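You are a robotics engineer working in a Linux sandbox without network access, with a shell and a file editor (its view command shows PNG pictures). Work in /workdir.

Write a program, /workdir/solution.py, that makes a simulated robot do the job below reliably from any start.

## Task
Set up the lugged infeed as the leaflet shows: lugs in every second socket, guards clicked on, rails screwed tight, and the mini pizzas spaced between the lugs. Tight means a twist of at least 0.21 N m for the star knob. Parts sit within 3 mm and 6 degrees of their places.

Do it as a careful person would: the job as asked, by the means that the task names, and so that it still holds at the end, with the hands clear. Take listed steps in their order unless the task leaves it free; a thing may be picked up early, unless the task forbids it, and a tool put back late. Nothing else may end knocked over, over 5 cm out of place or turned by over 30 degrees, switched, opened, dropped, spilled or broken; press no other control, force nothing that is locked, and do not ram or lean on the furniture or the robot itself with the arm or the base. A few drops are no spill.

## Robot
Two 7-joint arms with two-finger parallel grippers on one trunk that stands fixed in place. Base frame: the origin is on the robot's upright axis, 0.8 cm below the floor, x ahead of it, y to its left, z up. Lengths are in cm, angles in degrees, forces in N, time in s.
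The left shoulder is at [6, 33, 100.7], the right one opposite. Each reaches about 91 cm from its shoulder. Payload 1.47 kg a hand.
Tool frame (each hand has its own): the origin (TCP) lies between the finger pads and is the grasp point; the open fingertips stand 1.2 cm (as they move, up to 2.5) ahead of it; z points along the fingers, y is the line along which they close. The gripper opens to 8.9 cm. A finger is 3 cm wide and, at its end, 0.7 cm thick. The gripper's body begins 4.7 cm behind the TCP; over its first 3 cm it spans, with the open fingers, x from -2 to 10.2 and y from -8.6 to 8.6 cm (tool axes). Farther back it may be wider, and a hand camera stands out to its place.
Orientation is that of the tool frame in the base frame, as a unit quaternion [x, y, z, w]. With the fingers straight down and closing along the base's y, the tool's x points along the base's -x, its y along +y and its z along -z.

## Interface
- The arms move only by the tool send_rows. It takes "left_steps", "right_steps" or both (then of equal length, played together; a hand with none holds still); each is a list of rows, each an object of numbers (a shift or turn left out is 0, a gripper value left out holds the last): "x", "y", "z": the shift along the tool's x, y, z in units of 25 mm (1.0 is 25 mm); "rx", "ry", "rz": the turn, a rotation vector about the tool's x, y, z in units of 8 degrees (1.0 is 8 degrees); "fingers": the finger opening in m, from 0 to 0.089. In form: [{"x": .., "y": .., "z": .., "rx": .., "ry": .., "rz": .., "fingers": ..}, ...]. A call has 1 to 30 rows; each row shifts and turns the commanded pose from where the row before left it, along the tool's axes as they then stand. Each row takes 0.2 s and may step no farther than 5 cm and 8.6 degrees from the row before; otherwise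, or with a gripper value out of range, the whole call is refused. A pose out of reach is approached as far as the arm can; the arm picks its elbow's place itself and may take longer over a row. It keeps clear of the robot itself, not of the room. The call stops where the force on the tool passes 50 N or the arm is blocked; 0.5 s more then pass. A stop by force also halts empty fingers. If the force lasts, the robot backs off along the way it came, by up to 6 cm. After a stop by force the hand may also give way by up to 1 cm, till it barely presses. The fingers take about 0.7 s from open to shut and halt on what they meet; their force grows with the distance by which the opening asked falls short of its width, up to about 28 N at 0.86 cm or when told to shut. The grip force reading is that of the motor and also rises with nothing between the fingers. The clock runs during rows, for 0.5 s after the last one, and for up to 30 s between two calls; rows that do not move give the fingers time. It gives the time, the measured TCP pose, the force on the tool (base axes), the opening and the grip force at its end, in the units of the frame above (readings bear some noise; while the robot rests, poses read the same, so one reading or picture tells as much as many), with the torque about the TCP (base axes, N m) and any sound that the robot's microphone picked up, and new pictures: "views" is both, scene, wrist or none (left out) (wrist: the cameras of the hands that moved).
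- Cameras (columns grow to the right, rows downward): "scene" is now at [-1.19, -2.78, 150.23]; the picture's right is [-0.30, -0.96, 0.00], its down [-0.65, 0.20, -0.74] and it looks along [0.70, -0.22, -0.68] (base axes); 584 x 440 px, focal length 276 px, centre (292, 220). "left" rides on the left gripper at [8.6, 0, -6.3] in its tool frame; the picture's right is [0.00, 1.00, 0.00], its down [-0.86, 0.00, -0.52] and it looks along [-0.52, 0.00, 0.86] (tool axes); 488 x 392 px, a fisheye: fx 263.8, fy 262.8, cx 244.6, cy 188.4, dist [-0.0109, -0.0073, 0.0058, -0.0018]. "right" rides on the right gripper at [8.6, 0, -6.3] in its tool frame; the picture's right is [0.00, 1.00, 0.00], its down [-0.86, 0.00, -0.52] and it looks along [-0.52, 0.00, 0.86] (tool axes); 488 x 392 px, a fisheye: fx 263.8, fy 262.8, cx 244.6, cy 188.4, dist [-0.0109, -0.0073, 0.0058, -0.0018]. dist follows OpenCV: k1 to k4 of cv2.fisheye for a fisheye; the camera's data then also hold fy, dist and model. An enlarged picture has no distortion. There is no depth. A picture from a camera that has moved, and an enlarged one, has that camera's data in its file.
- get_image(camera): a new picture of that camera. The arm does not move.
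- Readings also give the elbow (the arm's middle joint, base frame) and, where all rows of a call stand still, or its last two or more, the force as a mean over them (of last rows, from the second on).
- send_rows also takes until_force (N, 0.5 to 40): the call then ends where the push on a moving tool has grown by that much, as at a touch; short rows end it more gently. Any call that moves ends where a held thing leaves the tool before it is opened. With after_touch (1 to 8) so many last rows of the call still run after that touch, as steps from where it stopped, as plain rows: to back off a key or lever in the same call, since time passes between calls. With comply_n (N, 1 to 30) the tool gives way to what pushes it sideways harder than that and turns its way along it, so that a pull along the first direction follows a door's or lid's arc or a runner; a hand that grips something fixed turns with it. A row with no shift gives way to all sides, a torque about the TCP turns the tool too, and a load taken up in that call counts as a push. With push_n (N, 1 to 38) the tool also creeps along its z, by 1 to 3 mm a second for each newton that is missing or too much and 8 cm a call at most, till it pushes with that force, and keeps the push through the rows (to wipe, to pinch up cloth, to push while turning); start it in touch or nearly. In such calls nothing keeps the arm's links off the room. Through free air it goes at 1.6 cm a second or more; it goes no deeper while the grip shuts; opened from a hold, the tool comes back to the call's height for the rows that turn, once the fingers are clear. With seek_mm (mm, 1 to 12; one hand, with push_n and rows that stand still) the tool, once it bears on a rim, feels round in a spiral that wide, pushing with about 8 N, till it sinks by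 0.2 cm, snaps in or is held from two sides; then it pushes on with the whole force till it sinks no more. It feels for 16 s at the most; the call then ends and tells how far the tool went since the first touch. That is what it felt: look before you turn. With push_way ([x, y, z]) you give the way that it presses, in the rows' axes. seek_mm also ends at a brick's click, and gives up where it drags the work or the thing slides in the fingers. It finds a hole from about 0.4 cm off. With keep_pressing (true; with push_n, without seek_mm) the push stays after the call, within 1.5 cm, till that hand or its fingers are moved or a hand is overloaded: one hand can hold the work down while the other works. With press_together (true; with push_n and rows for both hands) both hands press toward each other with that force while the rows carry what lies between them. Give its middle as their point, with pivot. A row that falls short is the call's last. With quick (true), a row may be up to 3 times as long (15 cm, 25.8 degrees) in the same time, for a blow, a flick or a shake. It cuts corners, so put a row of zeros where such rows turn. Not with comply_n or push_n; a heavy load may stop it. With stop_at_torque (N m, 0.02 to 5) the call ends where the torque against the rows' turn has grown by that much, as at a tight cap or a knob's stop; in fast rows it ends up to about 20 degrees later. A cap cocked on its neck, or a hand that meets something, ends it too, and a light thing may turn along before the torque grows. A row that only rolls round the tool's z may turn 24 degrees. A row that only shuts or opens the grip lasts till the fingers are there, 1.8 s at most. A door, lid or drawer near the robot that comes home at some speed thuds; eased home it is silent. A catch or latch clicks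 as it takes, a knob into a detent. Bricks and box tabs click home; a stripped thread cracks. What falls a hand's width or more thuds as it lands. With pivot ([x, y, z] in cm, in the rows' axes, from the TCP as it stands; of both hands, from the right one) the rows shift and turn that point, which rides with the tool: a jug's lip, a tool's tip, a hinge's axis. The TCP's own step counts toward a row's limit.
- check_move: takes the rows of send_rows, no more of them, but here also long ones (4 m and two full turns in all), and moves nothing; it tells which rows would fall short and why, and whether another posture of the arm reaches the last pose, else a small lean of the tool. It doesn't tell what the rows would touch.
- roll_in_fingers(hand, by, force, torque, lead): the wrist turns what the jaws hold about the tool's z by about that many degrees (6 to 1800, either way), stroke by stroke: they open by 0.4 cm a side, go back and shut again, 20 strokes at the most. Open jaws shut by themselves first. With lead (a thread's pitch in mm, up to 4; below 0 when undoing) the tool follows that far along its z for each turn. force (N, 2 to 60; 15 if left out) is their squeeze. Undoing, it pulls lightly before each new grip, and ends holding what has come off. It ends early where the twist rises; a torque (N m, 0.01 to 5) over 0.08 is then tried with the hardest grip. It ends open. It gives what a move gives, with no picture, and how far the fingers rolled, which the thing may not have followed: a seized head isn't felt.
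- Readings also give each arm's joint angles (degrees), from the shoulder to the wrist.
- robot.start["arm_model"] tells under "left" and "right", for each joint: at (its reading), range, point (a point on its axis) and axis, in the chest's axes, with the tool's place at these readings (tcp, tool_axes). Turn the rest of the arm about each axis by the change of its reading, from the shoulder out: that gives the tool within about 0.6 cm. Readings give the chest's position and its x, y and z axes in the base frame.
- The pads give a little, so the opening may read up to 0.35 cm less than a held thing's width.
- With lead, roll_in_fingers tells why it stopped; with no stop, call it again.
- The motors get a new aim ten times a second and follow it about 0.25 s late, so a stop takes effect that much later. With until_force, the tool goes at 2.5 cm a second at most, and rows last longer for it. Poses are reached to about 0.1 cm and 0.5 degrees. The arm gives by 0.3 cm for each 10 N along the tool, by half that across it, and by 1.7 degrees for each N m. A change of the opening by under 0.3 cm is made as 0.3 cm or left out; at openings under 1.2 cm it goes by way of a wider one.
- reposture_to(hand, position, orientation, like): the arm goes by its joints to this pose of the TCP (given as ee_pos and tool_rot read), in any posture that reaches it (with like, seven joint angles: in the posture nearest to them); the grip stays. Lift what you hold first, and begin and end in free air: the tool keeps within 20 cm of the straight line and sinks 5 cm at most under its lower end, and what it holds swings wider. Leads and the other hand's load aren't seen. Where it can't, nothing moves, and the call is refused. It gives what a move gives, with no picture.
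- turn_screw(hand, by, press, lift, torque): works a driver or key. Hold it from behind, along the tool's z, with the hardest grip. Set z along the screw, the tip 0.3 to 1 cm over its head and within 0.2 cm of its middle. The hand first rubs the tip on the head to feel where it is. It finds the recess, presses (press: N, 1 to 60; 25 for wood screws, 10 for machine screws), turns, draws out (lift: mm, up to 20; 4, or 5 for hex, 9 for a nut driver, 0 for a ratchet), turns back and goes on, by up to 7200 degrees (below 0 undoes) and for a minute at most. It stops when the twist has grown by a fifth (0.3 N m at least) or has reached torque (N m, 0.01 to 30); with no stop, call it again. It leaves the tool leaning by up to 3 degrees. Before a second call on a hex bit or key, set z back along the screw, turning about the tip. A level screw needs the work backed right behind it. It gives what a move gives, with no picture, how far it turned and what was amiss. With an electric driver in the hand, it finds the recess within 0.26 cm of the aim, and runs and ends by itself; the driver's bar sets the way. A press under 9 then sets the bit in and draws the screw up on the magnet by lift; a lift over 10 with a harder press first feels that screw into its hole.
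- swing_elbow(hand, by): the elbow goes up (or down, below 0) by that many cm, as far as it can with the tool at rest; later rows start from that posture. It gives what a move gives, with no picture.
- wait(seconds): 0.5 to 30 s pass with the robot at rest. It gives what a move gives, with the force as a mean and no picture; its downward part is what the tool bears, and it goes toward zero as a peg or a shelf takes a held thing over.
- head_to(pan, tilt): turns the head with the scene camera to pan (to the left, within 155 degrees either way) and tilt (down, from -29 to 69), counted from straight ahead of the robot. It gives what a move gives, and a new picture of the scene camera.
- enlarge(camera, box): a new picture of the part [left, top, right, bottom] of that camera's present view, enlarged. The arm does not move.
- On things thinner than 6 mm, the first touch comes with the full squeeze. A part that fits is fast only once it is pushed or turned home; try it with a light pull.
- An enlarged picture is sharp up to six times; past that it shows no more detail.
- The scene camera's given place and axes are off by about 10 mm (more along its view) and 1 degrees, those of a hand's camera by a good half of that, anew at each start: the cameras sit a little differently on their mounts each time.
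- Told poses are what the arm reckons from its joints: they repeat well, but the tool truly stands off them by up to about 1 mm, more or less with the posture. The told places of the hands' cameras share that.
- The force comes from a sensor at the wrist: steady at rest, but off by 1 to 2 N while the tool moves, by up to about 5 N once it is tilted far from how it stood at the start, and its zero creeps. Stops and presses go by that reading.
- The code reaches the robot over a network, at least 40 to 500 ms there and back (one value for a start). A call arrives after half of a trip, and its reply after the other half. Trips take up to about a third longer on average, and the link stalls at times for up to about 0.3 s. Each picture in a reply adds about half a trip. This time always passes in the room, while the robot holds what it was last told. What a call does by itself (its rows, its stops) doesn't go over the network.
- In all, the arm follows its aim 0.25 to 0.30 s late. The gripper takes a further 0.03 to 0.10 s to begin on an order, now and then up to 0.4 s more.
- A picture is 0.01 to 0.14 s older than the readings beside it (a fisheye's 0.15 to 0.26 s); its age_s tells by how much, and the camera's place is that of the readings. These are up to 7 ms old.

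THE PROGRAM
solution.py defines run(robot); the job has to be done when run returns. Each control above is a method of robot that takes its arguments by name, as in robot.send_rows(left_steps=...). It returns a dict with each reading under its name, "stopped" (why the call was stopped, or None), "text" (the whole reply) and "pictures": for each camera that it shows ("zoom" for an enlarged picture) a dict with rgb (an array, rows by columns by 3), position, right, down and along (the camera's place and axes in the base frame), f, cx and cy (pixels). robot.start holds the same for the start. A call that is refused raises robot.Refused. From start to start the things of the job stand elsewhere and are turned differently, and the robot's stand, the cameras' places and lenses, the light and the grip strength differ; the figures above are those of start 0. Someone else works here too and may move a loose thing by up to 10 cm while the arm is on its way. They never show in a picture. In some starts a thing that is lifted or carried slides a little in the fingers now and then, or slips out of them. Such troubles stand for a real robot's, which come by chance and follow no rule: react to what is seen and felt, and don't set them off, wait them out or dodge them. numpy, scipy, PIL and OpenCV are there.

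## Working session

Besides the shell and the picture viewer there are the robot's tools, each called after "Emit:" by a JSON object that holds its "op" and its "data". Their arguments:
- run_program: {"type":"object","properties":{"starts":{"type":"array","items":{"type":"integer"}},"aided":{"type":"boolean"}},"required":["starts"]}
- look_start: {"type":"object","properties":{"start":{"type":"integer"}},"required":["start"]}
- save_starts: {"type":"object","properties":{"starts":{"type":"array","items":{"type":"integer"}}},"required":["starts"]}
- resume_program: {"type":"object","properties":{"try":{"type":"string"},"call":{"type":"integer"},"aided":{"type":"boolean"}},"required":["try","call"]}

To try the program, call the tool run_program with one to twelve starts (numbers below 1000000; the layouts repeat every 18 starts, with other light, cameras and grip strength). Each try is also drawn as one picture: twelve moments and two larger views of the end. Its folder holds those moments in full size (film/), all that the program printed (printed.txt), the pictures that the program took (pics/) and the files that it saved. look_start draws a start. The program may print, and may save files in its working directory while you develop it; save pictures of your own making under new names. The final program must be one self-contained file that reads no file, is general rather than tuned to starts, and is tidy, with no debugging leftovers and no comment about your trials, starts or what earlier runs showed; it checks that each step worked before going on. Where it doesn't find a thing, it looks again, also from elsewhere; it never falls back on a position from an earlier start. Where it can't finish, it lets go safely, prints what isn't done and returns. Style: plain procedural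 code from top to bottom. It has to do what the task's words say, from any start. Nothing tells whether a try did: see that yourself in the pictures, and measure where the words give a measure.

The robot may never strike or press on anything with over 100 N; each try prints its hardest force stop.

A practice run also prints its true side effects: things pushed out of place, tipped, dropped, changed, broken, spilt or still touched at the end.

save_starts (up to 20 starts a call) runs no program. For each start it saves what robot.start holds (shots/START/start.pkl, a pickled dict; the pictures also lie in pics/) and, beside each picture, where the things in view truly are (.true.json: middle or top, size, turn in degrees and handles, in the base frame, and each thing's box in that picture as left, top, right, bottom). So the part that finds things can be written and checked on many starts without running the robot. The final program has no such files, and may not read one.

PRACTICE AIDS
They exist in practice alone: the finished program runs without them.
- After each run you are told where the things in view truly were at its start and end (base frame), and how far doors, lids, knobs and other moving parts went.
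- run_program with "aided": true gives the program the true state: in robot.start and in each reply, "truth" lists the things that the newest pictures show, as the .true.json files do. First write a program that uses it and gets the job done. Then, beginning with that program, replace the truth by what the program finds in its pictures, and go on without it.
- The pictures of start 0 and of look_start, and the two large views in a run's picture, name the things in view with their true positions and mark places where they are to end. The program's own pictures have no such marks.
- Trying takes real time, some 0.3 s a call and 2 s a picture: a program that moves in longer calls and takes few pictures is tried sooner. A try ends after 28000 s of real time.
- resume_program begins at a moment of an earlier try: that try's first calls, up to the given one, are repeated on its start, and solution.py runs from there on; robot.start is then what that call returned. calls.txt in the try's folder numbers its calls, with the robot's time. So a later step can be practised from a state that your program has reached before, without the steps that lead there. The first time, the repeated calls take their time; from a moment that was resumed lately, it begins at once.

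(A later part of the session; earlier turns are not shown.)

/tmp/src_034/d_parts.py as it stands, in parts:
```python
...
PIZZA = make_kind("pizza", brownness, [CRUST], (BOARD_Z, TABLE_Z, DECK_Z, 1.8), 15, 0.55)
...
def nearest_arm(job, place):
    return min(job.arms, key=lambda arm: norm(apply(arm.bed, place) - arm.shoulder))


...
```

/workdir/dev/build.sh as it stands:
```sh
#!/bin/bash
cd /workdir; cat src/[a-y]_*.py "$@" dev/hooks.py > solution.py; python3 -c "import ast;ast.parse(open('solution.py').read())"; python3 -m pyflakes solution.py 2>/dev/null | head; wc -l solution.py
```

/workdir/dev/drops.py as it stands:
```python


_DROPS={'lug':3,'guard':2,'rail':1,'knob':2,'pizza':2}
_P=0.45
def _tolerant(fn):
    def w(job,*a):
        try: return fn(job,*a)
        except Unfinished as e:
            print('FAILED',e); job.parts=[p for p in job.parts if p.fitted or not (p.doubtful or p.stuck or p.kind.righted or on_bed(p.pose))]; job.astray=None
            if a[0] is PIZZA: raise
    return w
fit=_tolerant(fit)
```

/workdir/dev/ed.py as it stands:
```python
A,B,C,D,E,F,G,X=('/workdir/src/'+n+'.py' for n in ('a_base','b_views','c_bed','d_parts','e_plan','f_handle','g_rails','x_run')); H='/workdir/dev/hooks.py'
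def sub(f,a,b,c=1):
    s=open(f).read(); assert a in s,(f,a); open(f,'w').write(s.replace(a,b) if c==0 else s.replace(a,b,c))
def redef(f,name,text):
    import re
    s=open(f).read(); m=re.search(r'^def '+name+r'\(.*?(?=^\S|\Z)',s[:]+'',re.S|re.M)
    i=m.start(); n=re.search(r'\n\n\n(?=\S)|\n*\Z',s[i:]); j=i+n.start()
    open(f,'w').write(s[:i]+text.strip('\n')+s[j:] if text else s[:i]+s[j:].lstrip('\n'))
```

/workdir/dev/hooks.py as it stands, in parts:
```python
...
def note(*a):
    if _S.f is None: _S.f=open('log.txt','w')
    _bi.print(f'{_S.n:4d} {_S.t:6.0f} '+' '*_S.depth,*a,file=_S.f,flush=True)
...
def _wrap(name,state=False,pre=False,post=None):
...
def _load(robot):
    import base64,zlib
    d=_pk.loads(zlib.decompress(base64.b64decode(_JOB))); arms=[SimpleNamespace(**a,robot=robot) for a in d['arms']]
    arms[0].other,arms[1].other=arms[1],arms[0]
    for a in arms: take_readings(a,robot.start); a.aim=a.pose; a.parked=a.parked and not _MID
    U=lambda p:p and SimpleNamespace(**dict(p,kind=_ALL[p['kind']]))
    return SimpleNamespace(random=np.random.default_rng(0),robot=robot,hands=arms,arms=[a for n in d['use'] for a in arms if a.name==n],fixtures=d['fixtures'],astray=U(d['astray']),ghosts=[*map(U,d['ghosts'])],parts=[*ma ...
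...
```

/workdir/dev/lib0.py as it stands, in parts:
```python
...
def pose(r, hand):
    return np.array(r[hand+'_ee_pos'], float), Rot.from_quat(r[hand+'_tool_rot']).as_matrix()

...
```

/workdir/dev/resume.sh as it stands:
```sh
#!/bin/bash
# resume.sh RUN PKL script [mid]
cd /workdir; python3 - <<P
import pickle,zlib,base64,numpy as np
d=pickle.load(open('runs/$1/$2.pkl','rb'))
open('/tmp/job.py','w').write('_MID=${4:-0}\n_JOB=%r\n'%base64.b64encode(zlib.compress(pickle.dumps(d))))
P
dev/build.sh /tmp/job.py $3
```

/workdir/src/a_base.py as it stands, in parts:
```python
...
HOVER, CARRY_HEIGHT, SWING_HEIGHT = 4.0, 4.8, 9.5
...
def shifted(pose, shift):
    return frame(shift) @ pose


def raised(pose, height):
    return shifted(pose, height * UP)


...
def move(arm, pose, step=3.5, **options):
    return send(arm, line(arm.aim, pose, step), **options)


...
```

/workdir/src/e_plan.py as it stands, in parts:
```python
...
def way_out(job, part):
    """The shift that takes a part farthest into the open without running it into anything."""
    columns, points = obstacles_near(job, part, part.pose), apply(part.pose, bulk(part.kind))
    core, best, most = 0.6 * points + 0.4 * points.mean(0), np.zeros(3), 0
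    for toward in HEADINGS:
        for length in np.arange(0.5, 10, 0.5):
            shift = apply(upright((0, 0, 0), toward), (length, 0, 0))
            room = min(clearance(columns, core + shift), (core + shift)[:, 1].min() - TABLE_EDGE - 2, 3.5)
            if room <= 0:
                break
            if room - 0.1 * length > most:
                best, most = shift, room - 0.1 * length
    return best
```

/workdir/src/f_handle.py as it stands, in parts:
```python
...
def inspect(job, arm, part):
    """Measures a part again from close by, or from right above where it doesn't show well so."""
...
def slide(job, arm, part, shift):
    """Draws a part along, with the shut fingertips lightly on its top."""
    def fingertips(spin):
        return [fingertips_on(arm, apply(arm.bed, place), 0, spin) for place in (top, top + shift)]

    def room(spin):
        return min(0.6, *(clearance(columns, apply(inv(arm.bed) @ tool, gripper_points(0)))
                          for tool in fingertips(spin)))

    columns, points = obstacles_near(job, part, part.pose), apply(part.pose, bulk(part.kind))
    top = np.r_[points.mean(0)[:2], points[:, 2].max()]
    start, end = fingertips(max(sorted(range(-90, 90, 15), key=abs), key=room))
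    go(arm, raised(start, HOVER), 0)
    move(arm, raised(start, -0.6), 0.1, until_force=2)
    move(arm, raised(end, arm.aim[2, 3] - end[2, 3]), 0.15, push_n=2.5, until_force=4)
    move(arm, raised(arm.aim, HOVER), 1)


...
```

```bash
cd /workdir && dev/L 035_start66 0 200 150 | grep -v "note_parts\| q \|look_down"
```

```text
 0 0 > fit . lug (-25.00,0.00,-1.40 y0.0 t0.0) 
 0 0 route . lug#0(-32.96,4.68,-4.70 y81.6 t0.0) (-25.00,0.00,-1.40 y0.0 t0.0) 0 -> leg[right cinf grasp(0.00,0.00,2.73 y0.0 t180.0) end(-21.00,-5.30,
 0 0 > free . lug#0(-32.96,4.68,-4.70 y81.6 t0.0) 1 
 0 0 any_grasp . lug#0(-32.96,4.68,-4.70 y81.6 t0.0) -> . 
 0 0 > slide . left lug#0(-32.96,4.68,-4.70 y81.6 t0.0) [-2.5 4.33 0. ] 
 21 625 best_posture list3 (66.22,-11.64,78.85 y-89.1 t0.0) lug#0(-33.37,5.42,-4.70 y82.3 t0.0)?0.80 -> (0.87,(-33.29,5.29,-4.70 y82.7 t0.0),lug#0) 
 21 625 examine . lug#0(-33.37,5.42,-4.70 y82.3 t0.0)?0.80 0.66 -> None 
 21 625 now lug#0(-33.29,5.29,-4.70 y82.7 t0.0)
 21 625 true [-33.5 4.28 -4.19] 83.2 90
 21 625 route . lug#0(-33.29,5.29,-4.70 y82.7 t0.0) (-25.00,0.00,-1.40 y0.0 t0.0) 0 -> leg[right cinf grasp(0.00,0.00,2.73 y0.0 t180.0) end(-21.00,-5.
 21 625 route . lug#0(-33.29,5.29,-4.70 y82.7 t0.0) (-25.00,0.00,-1.40 y0.0 t0.0) 0 -> leg[right cinf grasp(0.00,0.00,2.73 y0.0 t180.0) end(-21.00,-5.
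 21 625 > free . lug#0(-33.29,5.29,-4.70 y82.7 t0.0) 2 
 21 625 any_grasp . lug#0(-33.29,5.29,-4.70 y82.7 t0.0) -> . 
 21 625 > slide . left lug#0(-33.29,5.29,-4.70 y82.7 t0.0) [-2.25 3.9 0. ] 
 42 686 best_posture list3 (66.22,-11.64,78.85 y-89.1 t0.0) lug#0(-33.51,5.83,-4.70 y84.7 t0.0)?0.57 -> (0.91,(-33.41,5.69,-4.70 y85.1 t0.0),lug#0) 
 42 686 examine . lug#0(-33.51,5.83,-4.70 y84.7 t0.0)?0.57 0.66 -> None 
 42 686 now lug#0(-33.41,5.69,-4.70 y85.1 t0.0)
 42 686 true [-33.59 4.69 -4.19] 85.2 90
 42 686 route . lug#0(-33.41,5.69,-4.70 y85.1 t0.0) (-25.00,0.00,-1.40 y0.0 t0.0) 0 -> leg[right cinf grasp(0.00,0.00,2.73 y0.0 t180.0) end(-21.00,-5.
 42 686 route . lug#0(-33.41,5.69,-4.70 y85.1 t0.0) (-25.00,0.00,-1.40 y0.0 t0.0) 0 -> leg[right cinf grasp(0.00,0.00,2.73 y0.0 t180.0) end(-21.00,-5.
 42 686 > free . lug#0(-33.41,5.69,-4.70 y85.1 t0.0) 3 
 42 686 any_grasp . lug#0(-33.41,5.69,-4.70 y85.1 t0.0) -> any[left c1 grasp(-0.81,-0.34,2.78 y99.2 t174.7) w5.5] 
 42 686 > dislodge . left lug#0(-33.41,5.69,-4.70 y85.1 t0.0) grasp(-0.81,-0.34,2.78 y99.2 t174.7) 
 42 686 > pick . left lug#0(-33.41,5.69,-4.70 y85.1 t0.0) grasp(-0.81,-0.34,2.78 y99.2 t174.7) 
 47 718 inspect . left lug#0(-33.41,5.69,-4.70 y85.1 t0.0) -> None 
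 47 718 now lug#0(-33.38,5.83,-4.70 y85.4 t0.0)
 47 718 true [-33.57 4.68 -4.25] 85.1 90
 49 723 close_on left None 0 -> None at(-33.19,4.96,-1.86 y-175.3 t174.9) F[-0.3 0.2 -0.1] T[-0.06 -0.04 -0.01] w4.84 g27.9 J[ 7 50 2 76 5 55 101]
 49 723 pick -> (0.36,0.00,2.80 y90.1 t174.9) 
 52 731 carried (-7.87,-14.90,3.09 y94.6 t0.2)
 54 743 lower left (51.28,-4.14,76.98 y95.5 t174.7) 3 1.50 -> -0.01 at(-7.52,-14.97,-1.88 y-175.3 t174.7) F[-0.3 0.1 0.1] T[-0. -0.06 -0.01] w4.84 g27
 56 745 let_go left 6.34 -> None at(-7.93,-14.98,2.08 y-175.2 t174.7) F[-0.5 0.31 -0.2 ] T[-0.07 -0.07 -0.02] w6.32 g0.1 J[ 32 31 7 102 2 44 132]
 71 766 best_posture list3 (66.18,-11.66,78.79 y-89.2 t0.0) lug#0(-7.94,-14.13,-4.70 y85.5 t0.0)?0.98 -> (0.94,(-7.88,-14.18,-4.70 y85.6 t0.0),lug#0) 
 71 766 examine . lug#0(-7.94,-14.13,-4.70 y85.5 t0.0)?0.98 0.66 -> None 
 71 766 now lug#0(-7.88,-14.18,-4.70 y85.6 t0.0)
 71 766 true [ -7.96 -15.17 -4.19] 85.2 90
 71 766 route . lug#0(-7.88,-14.18,-4.70 y85.6 t0.0) (-25.00,0.00,-1.40 y0.0 t0.0) 0 -> leg[right c47 grasp(0.00,0.00,2.73 y0.0 t180.0) end(-8.00,-5.3
 71 766 > pick . right lug#0(-7.88,-14.18,-4.70 y85.6 t0.0) grasp(0.00,0.00,2.73 y0.0 t180.0) 
 76 788 inspect . right lug#0(-7.88,-14.18,-4.70 y85.6 t0.0) -> None 
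 76 788 now lug#0(-7.84,-14.16,-4.70 y85.6 t0.0)
 76 788 true [ -7.96 -15.17 -4.19] 85.2 90
 78 792 close_on right 2.80 0 -> None at(-7.89,-14.17,-1.93 y85.7 t179.9) F[ 0.7 0.09 -0.3 ] T[-0.02 0.09 0. ] w2.8 g27.8 J[ 7 33 27 110 -22 41 51]
 78 792 pick -> (0.01,0.00,2.77 y0.0 t179.9) 
 78 792 > put . right lug#0(-7.84,-14.16,-4.70 y85.6 t0.0) (0.01,0.00,2.77 y0.0 t179.9) leg[right c47 grasp(0.00,0.00,2.73 y0.0 t180.0) end(-8.00,-5.3
 80 796 STOP stopped in row 11 (right hand): the held thing left the tool; the commanded pose is now the measured one
 81 797 PRINT Trying again, since the part is not in the fingers.
 83 800 let_go right 2.30 -> None at(-7.97,-9.37,8.34 y136.9 t179.9) F[ 0.41 0.39 -0.7 ] T[-0.04 0.06 0. ] w2.28 g0.0 J[ -1 33 38 96 -23 59 -4]
 97 815 best_posture list3 (66.18,-11.66,78.79 y-89.2 t0.0) lug#0(-8.15,-10.30,-4.70 y114.9 t0.0)?0.84 -> (0.95,(-8.13,-10.30,-4.70 y114.9 t0.0),lug#0
 97 815 examine . lug#0(-8.15,-10.30,-4.70 y114.9 t0.0)?0.84 0.66 -> None 
 97 815 now lug#0(-8.13,-10.30,-4.70 y114.9 t0.0)
 97 815 true [ -7.71 -11.17 -4.19] 115.2 90
 97 815 route . lug#0(-8.13,-10.30,-4.70 y114.9 t0.0) (-25.00,0.00,-1.40 y0.0 t0.0) 1 -> leg[right c128 grasp(-2.13,0.00,3.13 y0.0 t142.0) end(0.00,-5
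 97 815 > pick . right lug#0(-8.13,-10.30,-4.70 y114.9 t0.0) grasp(-2.13,0.00,3.13 y0.0 t142.0) 
 103 840 inspect . right lug#0(-8.13,-10.30,-4.70 y114.9 t0.0) -> None 
 103 840 now lug#0(-8.06,-10.25,-4.70 y114.9 t0.0)
 103 840 true [ -7.71 -11.17 -4.19] 115.2 90
 106 845 close_on right 2.80 0 -> None at(-7.19,-12.27,-1.54 y114.9 t142.0) F[ 0.59 -0.51 0.2 ] T[-0.01 0.08 0.06] w2.8 g28.3 J[ 15 29 11 117 -139 5 1
 106 845 pick -> (-0.22,0.00,3.84 y0.0 t142.0) 
 106 845 > put . right lug#0(-8.06,-10.25,-4.70 y114.9 t0.0) (-0.22,0.00,3.84 y0.0 t142.0) leg[right c128 grasp(-2.13,0.00,3.13 y0.0 t142.0) end(0.00,
 109 852 carried (-0.08,-5.30,2.15 y-179.9 t0.3)
 112 856 lower right (60.92,-13.92,82.25 y90.6 t142.0) 3 0.40 -> -0.01 at(2.14,-5.26,3.45 y180.0 t141.7) F[ 0.2 0.1 -0.3] T[0. 0.09 0.02] w2.8 g28.3 J
 114 858 let_go right 4.00 -> None at(4.65,-5.28,6.57 y180.0 t141.7) F[ 0.3 0.3 -0.6] T[-0.02 0.07 0.03] w4.0 g0.1 J[ 2 61 -4 54 -136 -73 72]
 115 858 inspect . right lug#0(0.00,-5.30,0.30 y-179.9 t0.0) -> None 
 115 858 now lug#0(-0.02,-5.24,0.30 y-179.8 t0.0)
 115 858 true [ 0.97 -5.29 0.81] 247.2 90
 115 858 route . lug#0(-0.02,-5.24,0.30 y-179.8 t0.0) (-25.00,0.00,-1.40 y0.0 t0.0) 1 -> leg[right c42 grasp(1.24,0.00,3.15 y0.0 t150.0) end(-10.50,0.
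 115 858 > pick . right lug#0(-0.02,-5.24,0.30 y-179.8 t0.0) grasp(1.24,0.00,3.15 y0.0 t150.0) 
 119 866 inspect . right lug#0(-0.02,-5.24,0.30 y-179.8 t0.0) -> None 
 119 866 now lug#0(0.20,-5.22,0.30 y-179.5 t0.0)
 119 866 true [ 0.97 -5.29 0.81] 247.2 90
 122 871 close_on right 2.80 0 -> None at(-1.04,-5.17,3.44 y-179.7 t149.8) F[ 0.81 0.49 -0.5 ] T[-0.05 0.07 -0.03] w2.8 g28.3 J[ 41 46 -14 77 -17 74 -
 122 871 pick -> (0.51,0.00,3.34 y-0.0 t149.8) 
 122 871 > put . right lug#0(0.20,-5.22,0.30 y-179.5 t0.0) (0.51,0.00,3.34 y-0.0 t149.8) leg[right c42 grasp(1.24,0.00,3.15 y0.0 t150.0) end(-10.50,0.
 125 878 carried (-10.02,0.03,6.13 y179.7 t0.2)
 128 886 lower right (66.08,-4.30,81.93 y90.9 t120.2) 10 -> 0.67 at(-7.39,0.05,3.81 y179.9 t120.4) F[0.2 0.3 0.8] T[-0.03 0.02 0.08] w2.8 g27.3 J[ -4 
 130 889 let_go right 4.00 -> None at(-3.91,0.01,5.74 y-179.6 t120.3) F[ 0.11 0.4 -0.6 ] T[0. 0.1 0.06] w4.0 g0.0 J[ -8 45 19 89 58 58 -123]
 131 889 inspect . right lug(-10.00,0.00,-1.40 y179.7 t0.0) -> None 
 131 889 now lug(-10.10,0.02,-1.40 y179.7 t0.0)
 131 889 true [-10.06 -0.04 0.91] -0.8 0
 131 889 route . lug(-10.10,0.02,-1.40 y179.7 t0.0) (-25.00,0.00,-1.40 y0.0 t0.0) 1 -> leg[left c18 grasp(0.00,0.00,5.09 y-90.0 t180.0) end(-25.00,0.0
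 131 889 > pick . left lug(-10.10,0.02,-1.40 y179.7 t0.0) grasp(0.00,0.00,5.09 y-90.0 t180.0) 
 138 899 inspect . left lug(-10.10,0.02,-1.40 y179.7 t0.0) -> None 
 138 899 now lug(-9.93,-0.06,-1.40 y179.9 t0.0)
 138 899 true [-10.04 -0.07 0.85] -0.9 0
 142 904 close_on left 1.00 0 -> None at(-9.97,-0.06,3.61 y89.6 t179.9) F[-0.3 0.3 -0.1] T[-0.04 -0.06 0. ] w1.0 g27.6 J[29 55 1 57 -1 67 31]
 142 904 pick -> (-0.01,0.00,5.01 y-90.0 t179.9) 
 142 904 > put . left lug(-9.93,-0.06,-1.40 y179.9 t0.0) (-0.01,0.00,5.01 y-90.0 t179.9) leg[left c18 grasp(0.00,0.00,5.09 y-90.0 t180.0) end(-25.00,0
 145 910 carried (-24.99,0.08,4.61 y179.6 t0.0)
 148 917 lower left (65.85,13.36,82.46 y0.9 t179.9) 10 -> 1.00 at(-24.95,-0.01,4.61 y89.6 t180.0) F[-0.5 0.21 -0.3 ] T[-0.05 -0.01 0. ] w1.0 g28.1 J[1
 151 923 lower left (65.72,13.36,82.46 y0.9 t179.9) 10 -> -0.03 at(-25.01,-0.03,3.58 y90.2 t179.8) F[-0.2 -0.2 2.2] T[-0.09 -0.05 0. ] w1.0 g27.7 J[18
 153 925 let_go left 2.30 -> None at(-25.05,-0.01,7.43 y90.2 t179.8) F[-0.5 0.31 -0.4 ] T[-0.05 -0.08 0. ] w2.28 g0.0 J[18 36 0 83 0 60 19]
 154 925 inspect . left lug(-25.00,0.00,-1.40 y-179.8 t0.0) -> None 
 154 925 now lug(-24.97,-0.04,-1.40 y-179.3 t0.0)
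 154 925 true [-25.04 -0.05 0.85] 0.1 0
 154 925 fit -> lug(-25.00,0.00,-1.40 y0.0 t0.0) 
 154 925 END cpu 103
 154 925 END verdict lugx6 0.07/0 guardx2 18.32/0 railx2 28.23/0 knobx1 23.92/0 pizzax5 29.47/0
```

```bash
cd /workdir && cat > /tmp/r.py <<'P'

def run(robot):
    job=_load(robot)
    _wrap('move',state=True)
    part=[p for p in job.parts if p.kind.righted][0]
    arm=nearest_arm(job,part.pose[:3,3])
    slide(job,arm,part,way_out(job,part)); note(arm.stopped)
    inspect(job,arm,part)
P
dev/resume.sh 034_start66 job332 /tmp/r.py
```

```text
2043 solution.py
```

Emit:
{"op": "resume_program", "data": {"try": "034_start66", "call": 332, "aided": true}}

```text
start 66: the program ran to its end; ended at 604 s after 9 calls; force stops 0; side effects: none; picture: runs/036_start66/film.png
truly, at the start (base frame, cm): pusher lug middle [57.1, 30.2, 77.0], turned -89.0 degrees; pusher lug middle [57.1, 25.2, 77.0], turned -89.0 degrees; pusher lug middle [61.6, 30.3, 77.0], turned -89.0 degrees; pusher lug middle [61.6, 25.3, 77.0], turned -89.0 degrees; pusher lug middle [66.1, 30.4, 77.0], turned -89.0 degrees; pusher lug middle [66.1, 25.4, 77.0], turned -89.0 degrees; guide rail middle [82.1, 10.4, 74.8], turned -97.0 degrees; guide rail middle [82.2, -37.3, 74.8], turned -80.0 degrees; pepperoni mini pizza middle [53.4, -49.6, 75.7], turned -91.0 degrees; spinach mini pizza middle [69.2, -58.0, 75.7], turned -41.0 degrees; pepperoni mini pizza middle [53.2, -57.6, 75.7], turned 9.0 degrees; spinach mini pizza middle [61.4, -49.8, 75.7], turned 59.0 degrees; pepperoni mini pizza middle [69.4, -50.0, 75.7], turned 109.0 degrees; sprocket guard middle [53.8, 4.6, 75.1], turned -68.0 degrees; sprocket guard middle [54.3, -27.9, 75.1], turned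 -88.0 degrees; star knob middle [50.8, 24.9, 75.4], turned 6.0 degrees
truly, at the end (base frame, cm): pusher lug middle [66.0, 3.3, 79.7], turned -89.0 degrees; pusher lug middle [66.3, -16.6, 79.7], turned -89.0 degrees; pusher lug middle [70.0, 21.9, 74.6], turned -6.0 degrees; pusher lug middle [66.4, -26.7, 79.7], turned -89.0 degrees; pusher lug middle [66.1, -6.6, 79.7], turned -89.0 degrees; pusher lug middle [66.5, -36.6, 79.7], turned -89.0 degrees; guide rail middle [82.1, 10.4, 74.8], turned -97.0 degrees; guide rail middle [82.2, -37.3, 74.8], turned -80.0 degrees; pepperoni mini pizza middle [53.4, -49.6, 75.7], turned -91.0 degrees; spinach mini pizza middle [69.2, -58.0, 75.7], turned -41.0 degrees; pepperoni mini pizza middle [53.2, -57.6, 75.7], turned 9.0 degrees; spinach mini pizza middle [61.4, -49.8, 75.7], turned 59.0 degrees; pepperoni mini pizza middle [69.4, -50.0, 75.7], turned 109.0 degrees; sprocket guard middle [53.8, 4.6, 75.1], turned -68.0 degrees; sprocket guard middle [54.3, -27.9, 75.1], turned -88.0 degrees; star knob middle [50.8, 24.9, 75.4], turned 6.0 degrees
```

```bash
cd /workdir && cut -c1-260 runs/036_start66/log.txt; cat runs/036_start66/calls.txt | tail -14
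```

```text
   0      0  > slide . left lug#0(-32.96,4.68,-4.70 y81.6 t0.0) [-2.5   4.33  0.  ] 
   2    588     move left (69.79,21.48,86.11 y4.8 t180.0)  -> True at(-32.98,4.04,7.30 y93.8 t179.7) F[-0.3  0.3  0.2] T[-0.04 -0.04  0.  ] w8.88 g0.1 J[11 41 -2 76  1 62 14]
   2    588    travel left (69.79,21.48,86.11 y4.8 t180.0) 4.80  -> None at(-32.98,4.04,7.30 y93.8 t179.7) F[-0.3  0.3  0.2] T[-0.04 -0.04  0.  ] w8.88 g0.1 J[11 41 -2 76  1 62 14]
   4    591    move left (69.79,21.48,81.52 y4.8 t180.0)  -> True at(-33.04,4.06,2.72 y93.8 t179.6) F[-0.2  0.1  0.8] T[-0.01 -0.04  0.  ] w0.0 g21.2 J[11 44 -2 79  1 57 14]
   4    591   go left (69.79,21.48,81.52 y4.8 t180.0) 0  -> None at(-33.04,4.06,2.72 y93.8 t179.6) F[-0.2  0.1  0.8] T[-0.01 -0.04  0.  ] w0.0 g21.2 J[11 44 -2 79  1 57 14]
   6    601   move left (69.79,21.48,76.92 y4.8 t180.0) 0.10 until_force=2 -> False at(-33.00,4.09,-1.30 y93.8 t179.7) F[-0.3  0.3  0.8] T[-0.06 -0.05  0.  ] w0.0 g22.2 J[11 48 -1 80  1 53 14]
   7    603   move left (74.08,24.04,77.55 y7.5 t180.0) 0.15 push_n=2.50 until_force=4 -> False at(-33.54,4.78,-1.31 y94.3 t179.6) F[-0.39  0.51  1.2 ] T[-0.06 -0.03  0.  ] w0.0 g22.1 J[11 49 -2 77  1 54 14]
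   8    604   move left (70.50,21.97,81.54 y5.2 t179.6) 1  -> True at(-33.45,4.75,2.73 y94.3 t179.6) F[-0.39  0.41  0.2 ] T[-0.07 -0.06  0.  ] w0.0 g21.0 J[11 45 -2 77  1 58 14]
   8    604  None
   9    604  inspect . left lug#0(-32.96,4.68,-4.70 y81.6 t0.0)  -> None 
   9    604      q 0.77
   9    604      now lug#0(-33.40,4.66,-4.70 y83.5 t0.0)
   9    604      true [-33.48   4.28  -4.25] 83.1 90
   9    604  END cpu 1
328 581.0 s send_rows
329 581.1 s enlarge
330 583.6 s send_rows
331 585.3 s send_rows
332 585.4 s enlarge
333 587.4 s send_rows
334 588.2 s send_rows
335 589.9 s send_rows
336 590.9 s send_rows
337 597.5 s send_rows
338 600.7 s send_rows
339 602.8 s send_rows
340 604.2 s send_rows
341 604.3 s enlarge
```

```bash
cd /workdir && cat > /tmp/e.py <<'P'
exec(open('/workdir/dev/ed.py').read())
sub(E,'0.6 * points + 0.4 * points.mean(0)','0.88 * points + 0.12 * points.mean(0)')
sub(F,'''push_n=2.5, until_force=4)''','''push_n=2.5,
         until_force=4 if part.kind is PIZZA else 9)''')
P
python3 /tmp/e.py; dev/resume.sh 034_start66 job332 /tmp/r.py
```

```text
2044 solution.py
```

Emit:
{"op": "resume_program", "data": {"try": "034_start66", "call": 332, "aided": true}}

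```text
start 66: the program crashed; ended at 617 s after 15 calls; force stops 0; side effects: none; picture: runs/037_start66/film.png
truly, at the start (base frame, cm): pusher lug middle [57.1, 30.2, 77.0], turned -89.0 degrees; pusher lug middle [57.1, 25.2, 77.0], turned -89.0 degrees; pusher lug middle [61.6, 30.3, 77.0], turned -89.0 degrees; pusher lug middle [61.6, 25.3, 77.0], turned -89.0 degrees; pusher lug middle [66.1, 30.4, 77.0], turned -89.0 degrees; pusher lug middle [66.1, 25.4, 77.0], turned -89.0 degrees; guide rail middle [82.1, 10.4, 74.8], turned -97.0 degrees; guide rail middle [82.2, -37.3, 74.8], turned -80.0 degrees; pepperoni mini pizza middle [53.4, -49.6, 75.7], turned -91.0 degrees; spinach mini pizza middle [69.2, -58.0, 75.7], turned -41.0 degrees; pepperoni mini pizza middle [53.2, -57.6, 75.7], turned 9.0 degrees; spinach mini pizza middle [61.4, -49.8, 75.7], turned 59.0 degrees; pepperoni mini pizza middle [69.4, -50.0, 75.7], turned 109.0 degrees; sprocket guard middle [53.8, 4.6, 75.1], turned -68.0 degrees; sprocket guard middle [54.3, -27.9, 75.1], turned -88.0 degrees; star knob middle [50.8, 24.9, 75.4], turned 6.0 degrees
truly, at the end (base frame, cm): pusher lug middle [66.0, 3.3, 79.7], turned -89.0 degrees; pusher lug middle [66.3, -16.6, 79.7], turned -89.0 degrees; pusher lug middle [74.1, 24.2, 74.6], turned -1.0 degrees; pusher lug middle [66.4, -26.7, 79.7], turned -89.0 degrees; pusher lug middle [66.1, -6.6, 79.7], turned -89.0 degrees; pusher lug middle [66.5, -36.6, 79.7], turned -89.0 degrees; guide rail middle [82.1, 10.4, 74.8], turned -97.0 degrees; guide rail middle [82.2, -37.3, 74.8], turned -80.0 degrees; pepperoni mini pizza middle [53.4, -49.6, 75.7], turned -91.0 degrees; spinach mini pizza middle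 [69.2, -58.0, 75.7], turned -41.0 degrees; pepperoni mini pizza middle [53.2, -57.6, 75.7], turned 9.0 degrees; spinach mini pizza middle [61.4, -49.8, 75.7], turned 59.0 degrees; pepperoni mini pizza middle [69.4, -50.0, 75.7], turned 109.0 degrees; sprocket guard middle [53.8, 4.6, 75.1], turned -68.0 degrees; sprocket guard middle [54.3, -27.9, 75.1], turned -88.0 degrees; star knob middle [50.8, 24.9, 75.4], turned 6.0 degrees
Traceback (most recent call last):
  File "solution.py", line 2035, in run
    try: _run(_R(robot))
         ~~~~^^^^^^^^^^^
  File "solution.py", line 1921, in run
    inspect(job,arm,part)
    ~~~~~~~^^^^^^^^^^^^^^
  File "solution.py", line 1955, in w
    try: r=fn(*a,**k)
           ~~^^^^^^^^
  File "solution.py", line 1245, in inspect
    raise Mishap(f"the {part.kind.name} is not where it was")
<run_path>.Mishap: the lug is not where it was
```

```bash
cd /workdir && cut -c1-260 runs/037_start66/log.txt; dev/L 034_start65 135 160 220| grep -v "note_parts\| q \|look_down"; grep -n "PRINT\|STOP" runs/034_start71/log.txt | cut -c1-150
```

```text
   0      0  > slide . left lug#0(-32.96,4.68,-4.70 y81.6 t0.0) [-3.   5.2  0. ] 
   2    588     move left (69.79,21.48,86.11 y4.8 t180.0)  -> True at(-33.04,4.05,7.30 y93.6 t179.5) F[-0.3  0.3  0.2] T[-0.05 -0.04  0.  ] w8.88 g0.0 J[11 41 -2 77  1 62 14]
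   2    588    travel left (69.79,21.48,86.11 y4.8 t180.0) 4.80  -> None at(-33.04,4.05,7.30 y93.6 t179.5) F[-0.3  0.3  0.2] T[-0.05 -0.04  0.  ] w8.88 g0.0 J[11 41 -2 77  1 62 14]
   4    591    move left (69.79,21.48,81.52 y4.8 t180.0)  -> True at(-33.05,4.05,2.73 y93.6 t179.5) F[-0.2  0.1  0.8] T[-0.01 -0.04  0.  ] w0.0 g21.5 J[11 44 -2 79  1 57 14]
   4    591   go left (69.79,21.48,81.52 y4.8 t180.0) 0  -> None at(-33.05,4.05,2.73 y93.6 t179.5) F[-0.2  0.1  0.8] T[-0.01 -0.04  0.  ] w0.0 g21.5 J[11 44 -2 79  1 57 14]
   6    600   move left (69.79,21.48,76.92 y4.8 t180.0) 0.10 until_force=2 -> False at(-33.09,4.11,-1.29 y93.6 t179.6) F[-0.3  0.   0.6] T[-0.03 -0.06  0.  ] w0.0 g21.7 J[11 48 -1 80  1 53 14]
   8    610   move left (74.94,24.55,77.56 y8.0 t180.0) 0.15 push_n=2.50 until_force=9 -> True at(-36.04,9.32,-1.28 y97.1 t179.8) F[ 0.4  -0.31  2.7 ] T[-0.02 -0.05 -0.01] w0.0 g21.7 J[ 8 60 -2 57  2 63 14]
   9    611   move left (75.00,24.54,81.57 y7.9 t179.8) 1  -> True at(-36.09,9.36,2.64 y97.1 t179.7) F[-0.5  -0.09  0.3 ] T[-0.   -0.07  0.01] w0.0 g21.5 J[ 8 57 -2 56  2 68 14]
   9    611  None
  12    614     move left (66.29,21.47,86.54 y0.9 t155.0)  -> True at(-33.14,0.60,7.54 y90.1 t155.2) F[-0.39  0.51 -0.5 ] T[-0.02 -0.09  0.02] w0.0 g20.9 J[ 18  22  -7 116  -9  18  21]
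  13    615     move left (66.29,21.47,86.54 y0.9 t155.0)  -> True at(-33.06,0.50,7.69 y89.9 t154.6) F[-0.09  0.4  -0.1 ] T[-0.03 -0.05  0.04] w0.0 g21.3 J[ 19  21  -8 117 -10  18  22]
  13    615    travel left (66.29,21.47,86.54 y0.9 t155.0) 4.80  -> None at(-33.06,0.50,7.69 y89.9 t154.6) F[-0.09  0.4  -0.1 ] T[-0.03 -0.05  0.04] w0.0 g21.3 J[ 19  21  -8 117 -10  18  22]
  14    617   go left (66.29,21.47,86.54 y0.9 t155.0) 8.90  -> None at(-33.05,0.50,7.70 y89.9 t154.6) F[-0.19  0.5  -0.4 ] T[-0.03 -0.06  0.04] w8.88 g0.0 J[ 19  21  -8 117 -10  18  22]
  15    617  Traceback (most recent call last):
  File "solution.py", line 2035, in run
    try: _run(_R(robot))
         ~~~~^^^^^^^^^^^
  File "solution.py", line 1921, in run
    inspect(job,arm,part)
    ~~~~~~~^^^^^^^^^^^^^^
  File "solution.py", line 1955, in w
    try: r=fn(*a,**k)
           ~~^^^^^^^^
  File "solution.py", line 1245, in inspect
    raise Mishap(f"the {part.kind.name} is not where it was")
<run_path>.Mishap: the lug is not where it was

 136 270 let_go right 2.30 -> None at(25.10,-2.64,7.39 y89.9 t150.1) F[-0.38 0.97 -0.1 ] T[-0.12 -0.04 -0.02] w2.28 g0.1 J[-10 13 3 132 6 4 -8]
 137 270 inspect . right lug(25.00,0.00,-1.40 y-0.1 t0.0) -> None 
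 137 270 now lug(25.04,-0.06,-1.40 y0.3 t0.0)
 137 270 true [25. -0.09 0.88] 0.4 0
 137 270 fit -> lug(25.00,0.00,-1.40 y0.0 t0.0) 
 137 270 > fit . lug (15.00,0.00,-1.40 y0.0 t0.0) 
 137 270 route . lug(-41.73,-8.47,-4.10 y-149.4 t0.0) (15.00,0.00,-1.40 y0.0 t0.0) 0 -> leg[right c31 grasp(0.00,0.49,5.50 y-90.0 t150.0) end(15.00,0.00,-1.40 y180.0 t0.0) True 0] 
 137 270 > pick . right lug(-41.73,-8.47,-4.10 y-149.4 t0.0) grasp(0.00,0.49,5.50 y-90.0 t150.0) 
 141 277 inspect . right lug(-41.73,-8.47,-4.10 y-149.4 t0.0) -> None 
 141 277 now lug(-41.99,-8.54,-4.10 y179.9 t0.0)
 141 277 true [-41.96 -8.5 -1.82] 0.4 0
 146 286 PRINT Trying again, since the arm did not get there.
 148 289 let_go right 3.48 -> None at(-41.58,-13.40,11.00 y88.2 t148.2) F[-0.15 0.69 0.1 ] T[-0.1 -0.01 0. ] w3.48 g0.1 J[ 61 63 -13 41 -18 60 69]
74:  74    126    STOP stopped in row 13 (right hand): the held thing left the tool; the commanded pose is now the measured one
75:  75    128   PRINT Trying again, since the part is not in the fingers.
368: 352    654    STOP stopped in row 8 (right hand): the held thing left the tool; the commanded pose is now the measured one
369: 353    655   PRINT Trying again, since the part is not in the fingers.
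417: 409    740    STOP stopped in row 10 (right hand): the held thing left the tool; the commanded pose is now the measured one
418: 410    742   PRINT Trying again, since the part is not in the fingers.
499: 510    906    STOP stopped in row 6 (right hand): the held thing left the tool; the commanded pose is now the measured one
500: 511    907   PRINT Trying again, since the part is not in the fingers.
614: 652   1156      STOP stopped in row 30 (right hand): the torque grew by the amount asked; the commanded pose is now the measured one
648: 731   1252   PRINT Trying again, since the knob is not where it was.
705: 812   1423      STOP stopped in row 30 (right hand): the torque grew by the amount asked; the commanded pose is now the measured one
774: 949   1637      STOP stopped in row 30 (right hand): the torque grew by the amount asked; the commanded pose is now the measured one
849:1108   1879      STOP stopped in row 30 (right hand): the torque grew by the amount asked; the commanded pose is now the measured one
1018:1312   2188  PRINT The infeed is set up.
```

```bash
cd /workdir && cat > /tmp/e.py <<'P'
exec(open('/workdir/dev/ed.py').read())
sub(F,'''         until_force=4 if part.kind is PIZZA else 9)
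    move(arm, raised(arm.aim, HOVER), 1)
''','''         until_force=4 if part.kind is PIZZA else 9)
    move(arm, raised(arm.aim, HOVER), 1)
    part.pose = shifted(part.pose, shift)
''')
P
python3 /tmp/e.py; dev/build.sh dev/drops.py; cat dev/summ.py dev/dr.py
```

```text
2047 solution.py
import sys,re
# one line per leg: part, arm, pitch, taps, result
for d in sys.argv[1:]:
    print('==',d); out=''
    cal={}
    L=open(f'/workdir/runs/{d}/log.txt').read().splitlines()
    for i,l in enumerate(L):
        b=l[12:].strip(); n=l[:4].strip()
        if b.startswith('adjust'): cal[b.split()[1]]=b.split('->')[1]+L[i+1][12:].strip()
        elif b.startswith('> fit') or b.startswith('> lay') or b.startswith('> draw'):
            for k,v in cal.items(): print(k,v)
            cal={}
            if out: print(out)
            m=re.search(r'\((-?[\d.]+),(-?[\d.]+)',b); out=f'{n} {" ".join(b.split("(")[0].split()[1:])} {float(m[1]):.0f},{float(m[2]):.0f}:' if m else f'{n} {b}'
        elif b.startswith('route'):
            m=re.search(r'leg\[(\w)\w+ c(\S+) grasp\(.*?t([\d.]+)\)',b); out+=f' [{m[1]}{180-float(m[3]):.0f}]' if m else ' [none]'
        elif b.startswith(('> drag_r','> carry_r','> seat_r')): out+=' ['+b[2]+b.split('rleg[w')[1].split(' end')[0]+']'
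        elif b.startswith(('> free','> dislodge','> slide_p')): out+=' '+b.split()[1].upper()+(b[8:] if 'free' in b else '')
        elif b.startswith('INHAND'):
            v=[float(x) for x in re.findall(r'-?[\d.]+',b)]
            if max(map(abs,v[:3]))>.28 or v[3]>2: out+=' {'+b+'}'
        elif b.startswith('held_twist'): out+=b.split('->')[1].strip().replace('0.','.')
        elif b.startswith('twist'): out+='+' if '-> True' in b else ' T'+re.search(r'T\[(.*?)\]',b)[1].split()[-1]
        elif b.startswith('lower'): out+=' '+b.split('->')[1].split()[0]
        elif b.startswith('q '): out+=' q'+b[2:] if float(b[2:])<.8 else ''
        elif b.startswith(('PRINT','STOP','REFUSED')) and 'torque grew' not in b: out+=f' <{n} {b.replace("PRINT Trying again, since ","").split("hand): ")[-1][:45]}>'
        elif b.startswith('HEARD'): out+=' '+b[15:-2]
        elif b.startswith('look_down'): out+=' L'
        elif b.startswith('best_posture'): out+=' E'+b.split('->')[1].split(',')[0].strip(' (')
        elif b.startswith('examine') and '?' not in b: out+='='+b[10:].split('->')[0].strip()
        elif b.startswith('END') or 'Error' in l or 'Unfinished' in l: out+='\n'+l
    print(out)
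import sys,re
for r in sys.argv[1:]:
    L=open(f'/workdir/runs/{r}/log.txt').read().splitlines(); print('==',r)
    for i,l in enumerate(L):
        if 'not in the fingers' in l and 'PRINT' in l:
            j=max(k for k in range(i) if '> pick' in L[k] or '> pinch_rail' in L[k])
            what=re.search(r'(\w+#?\d?)\((\S+) y(\S+)',L[j]); g=re.search(r'grasp\(.*?t([\d.]+)',L[j]); c=[x for x in L[j:i] if 'close_on' in x]
            st=[f"{int(x[:4])-int(c[-1][:4]) if c else ''}:r{re.findall(r'row (\d+)',x)}@{int(x[5:11])-int(c[-1][5:11]) if c else ''}s" for x in L[j:i] if 'STOP' in x]
            print(' ',l[:4],what[1],what[2],'p%.0f'%(180-float(g[1])),re.search(r'w\S+ g\S+',c[-1])[0] if c else 'NOCLOSE',*st)
```

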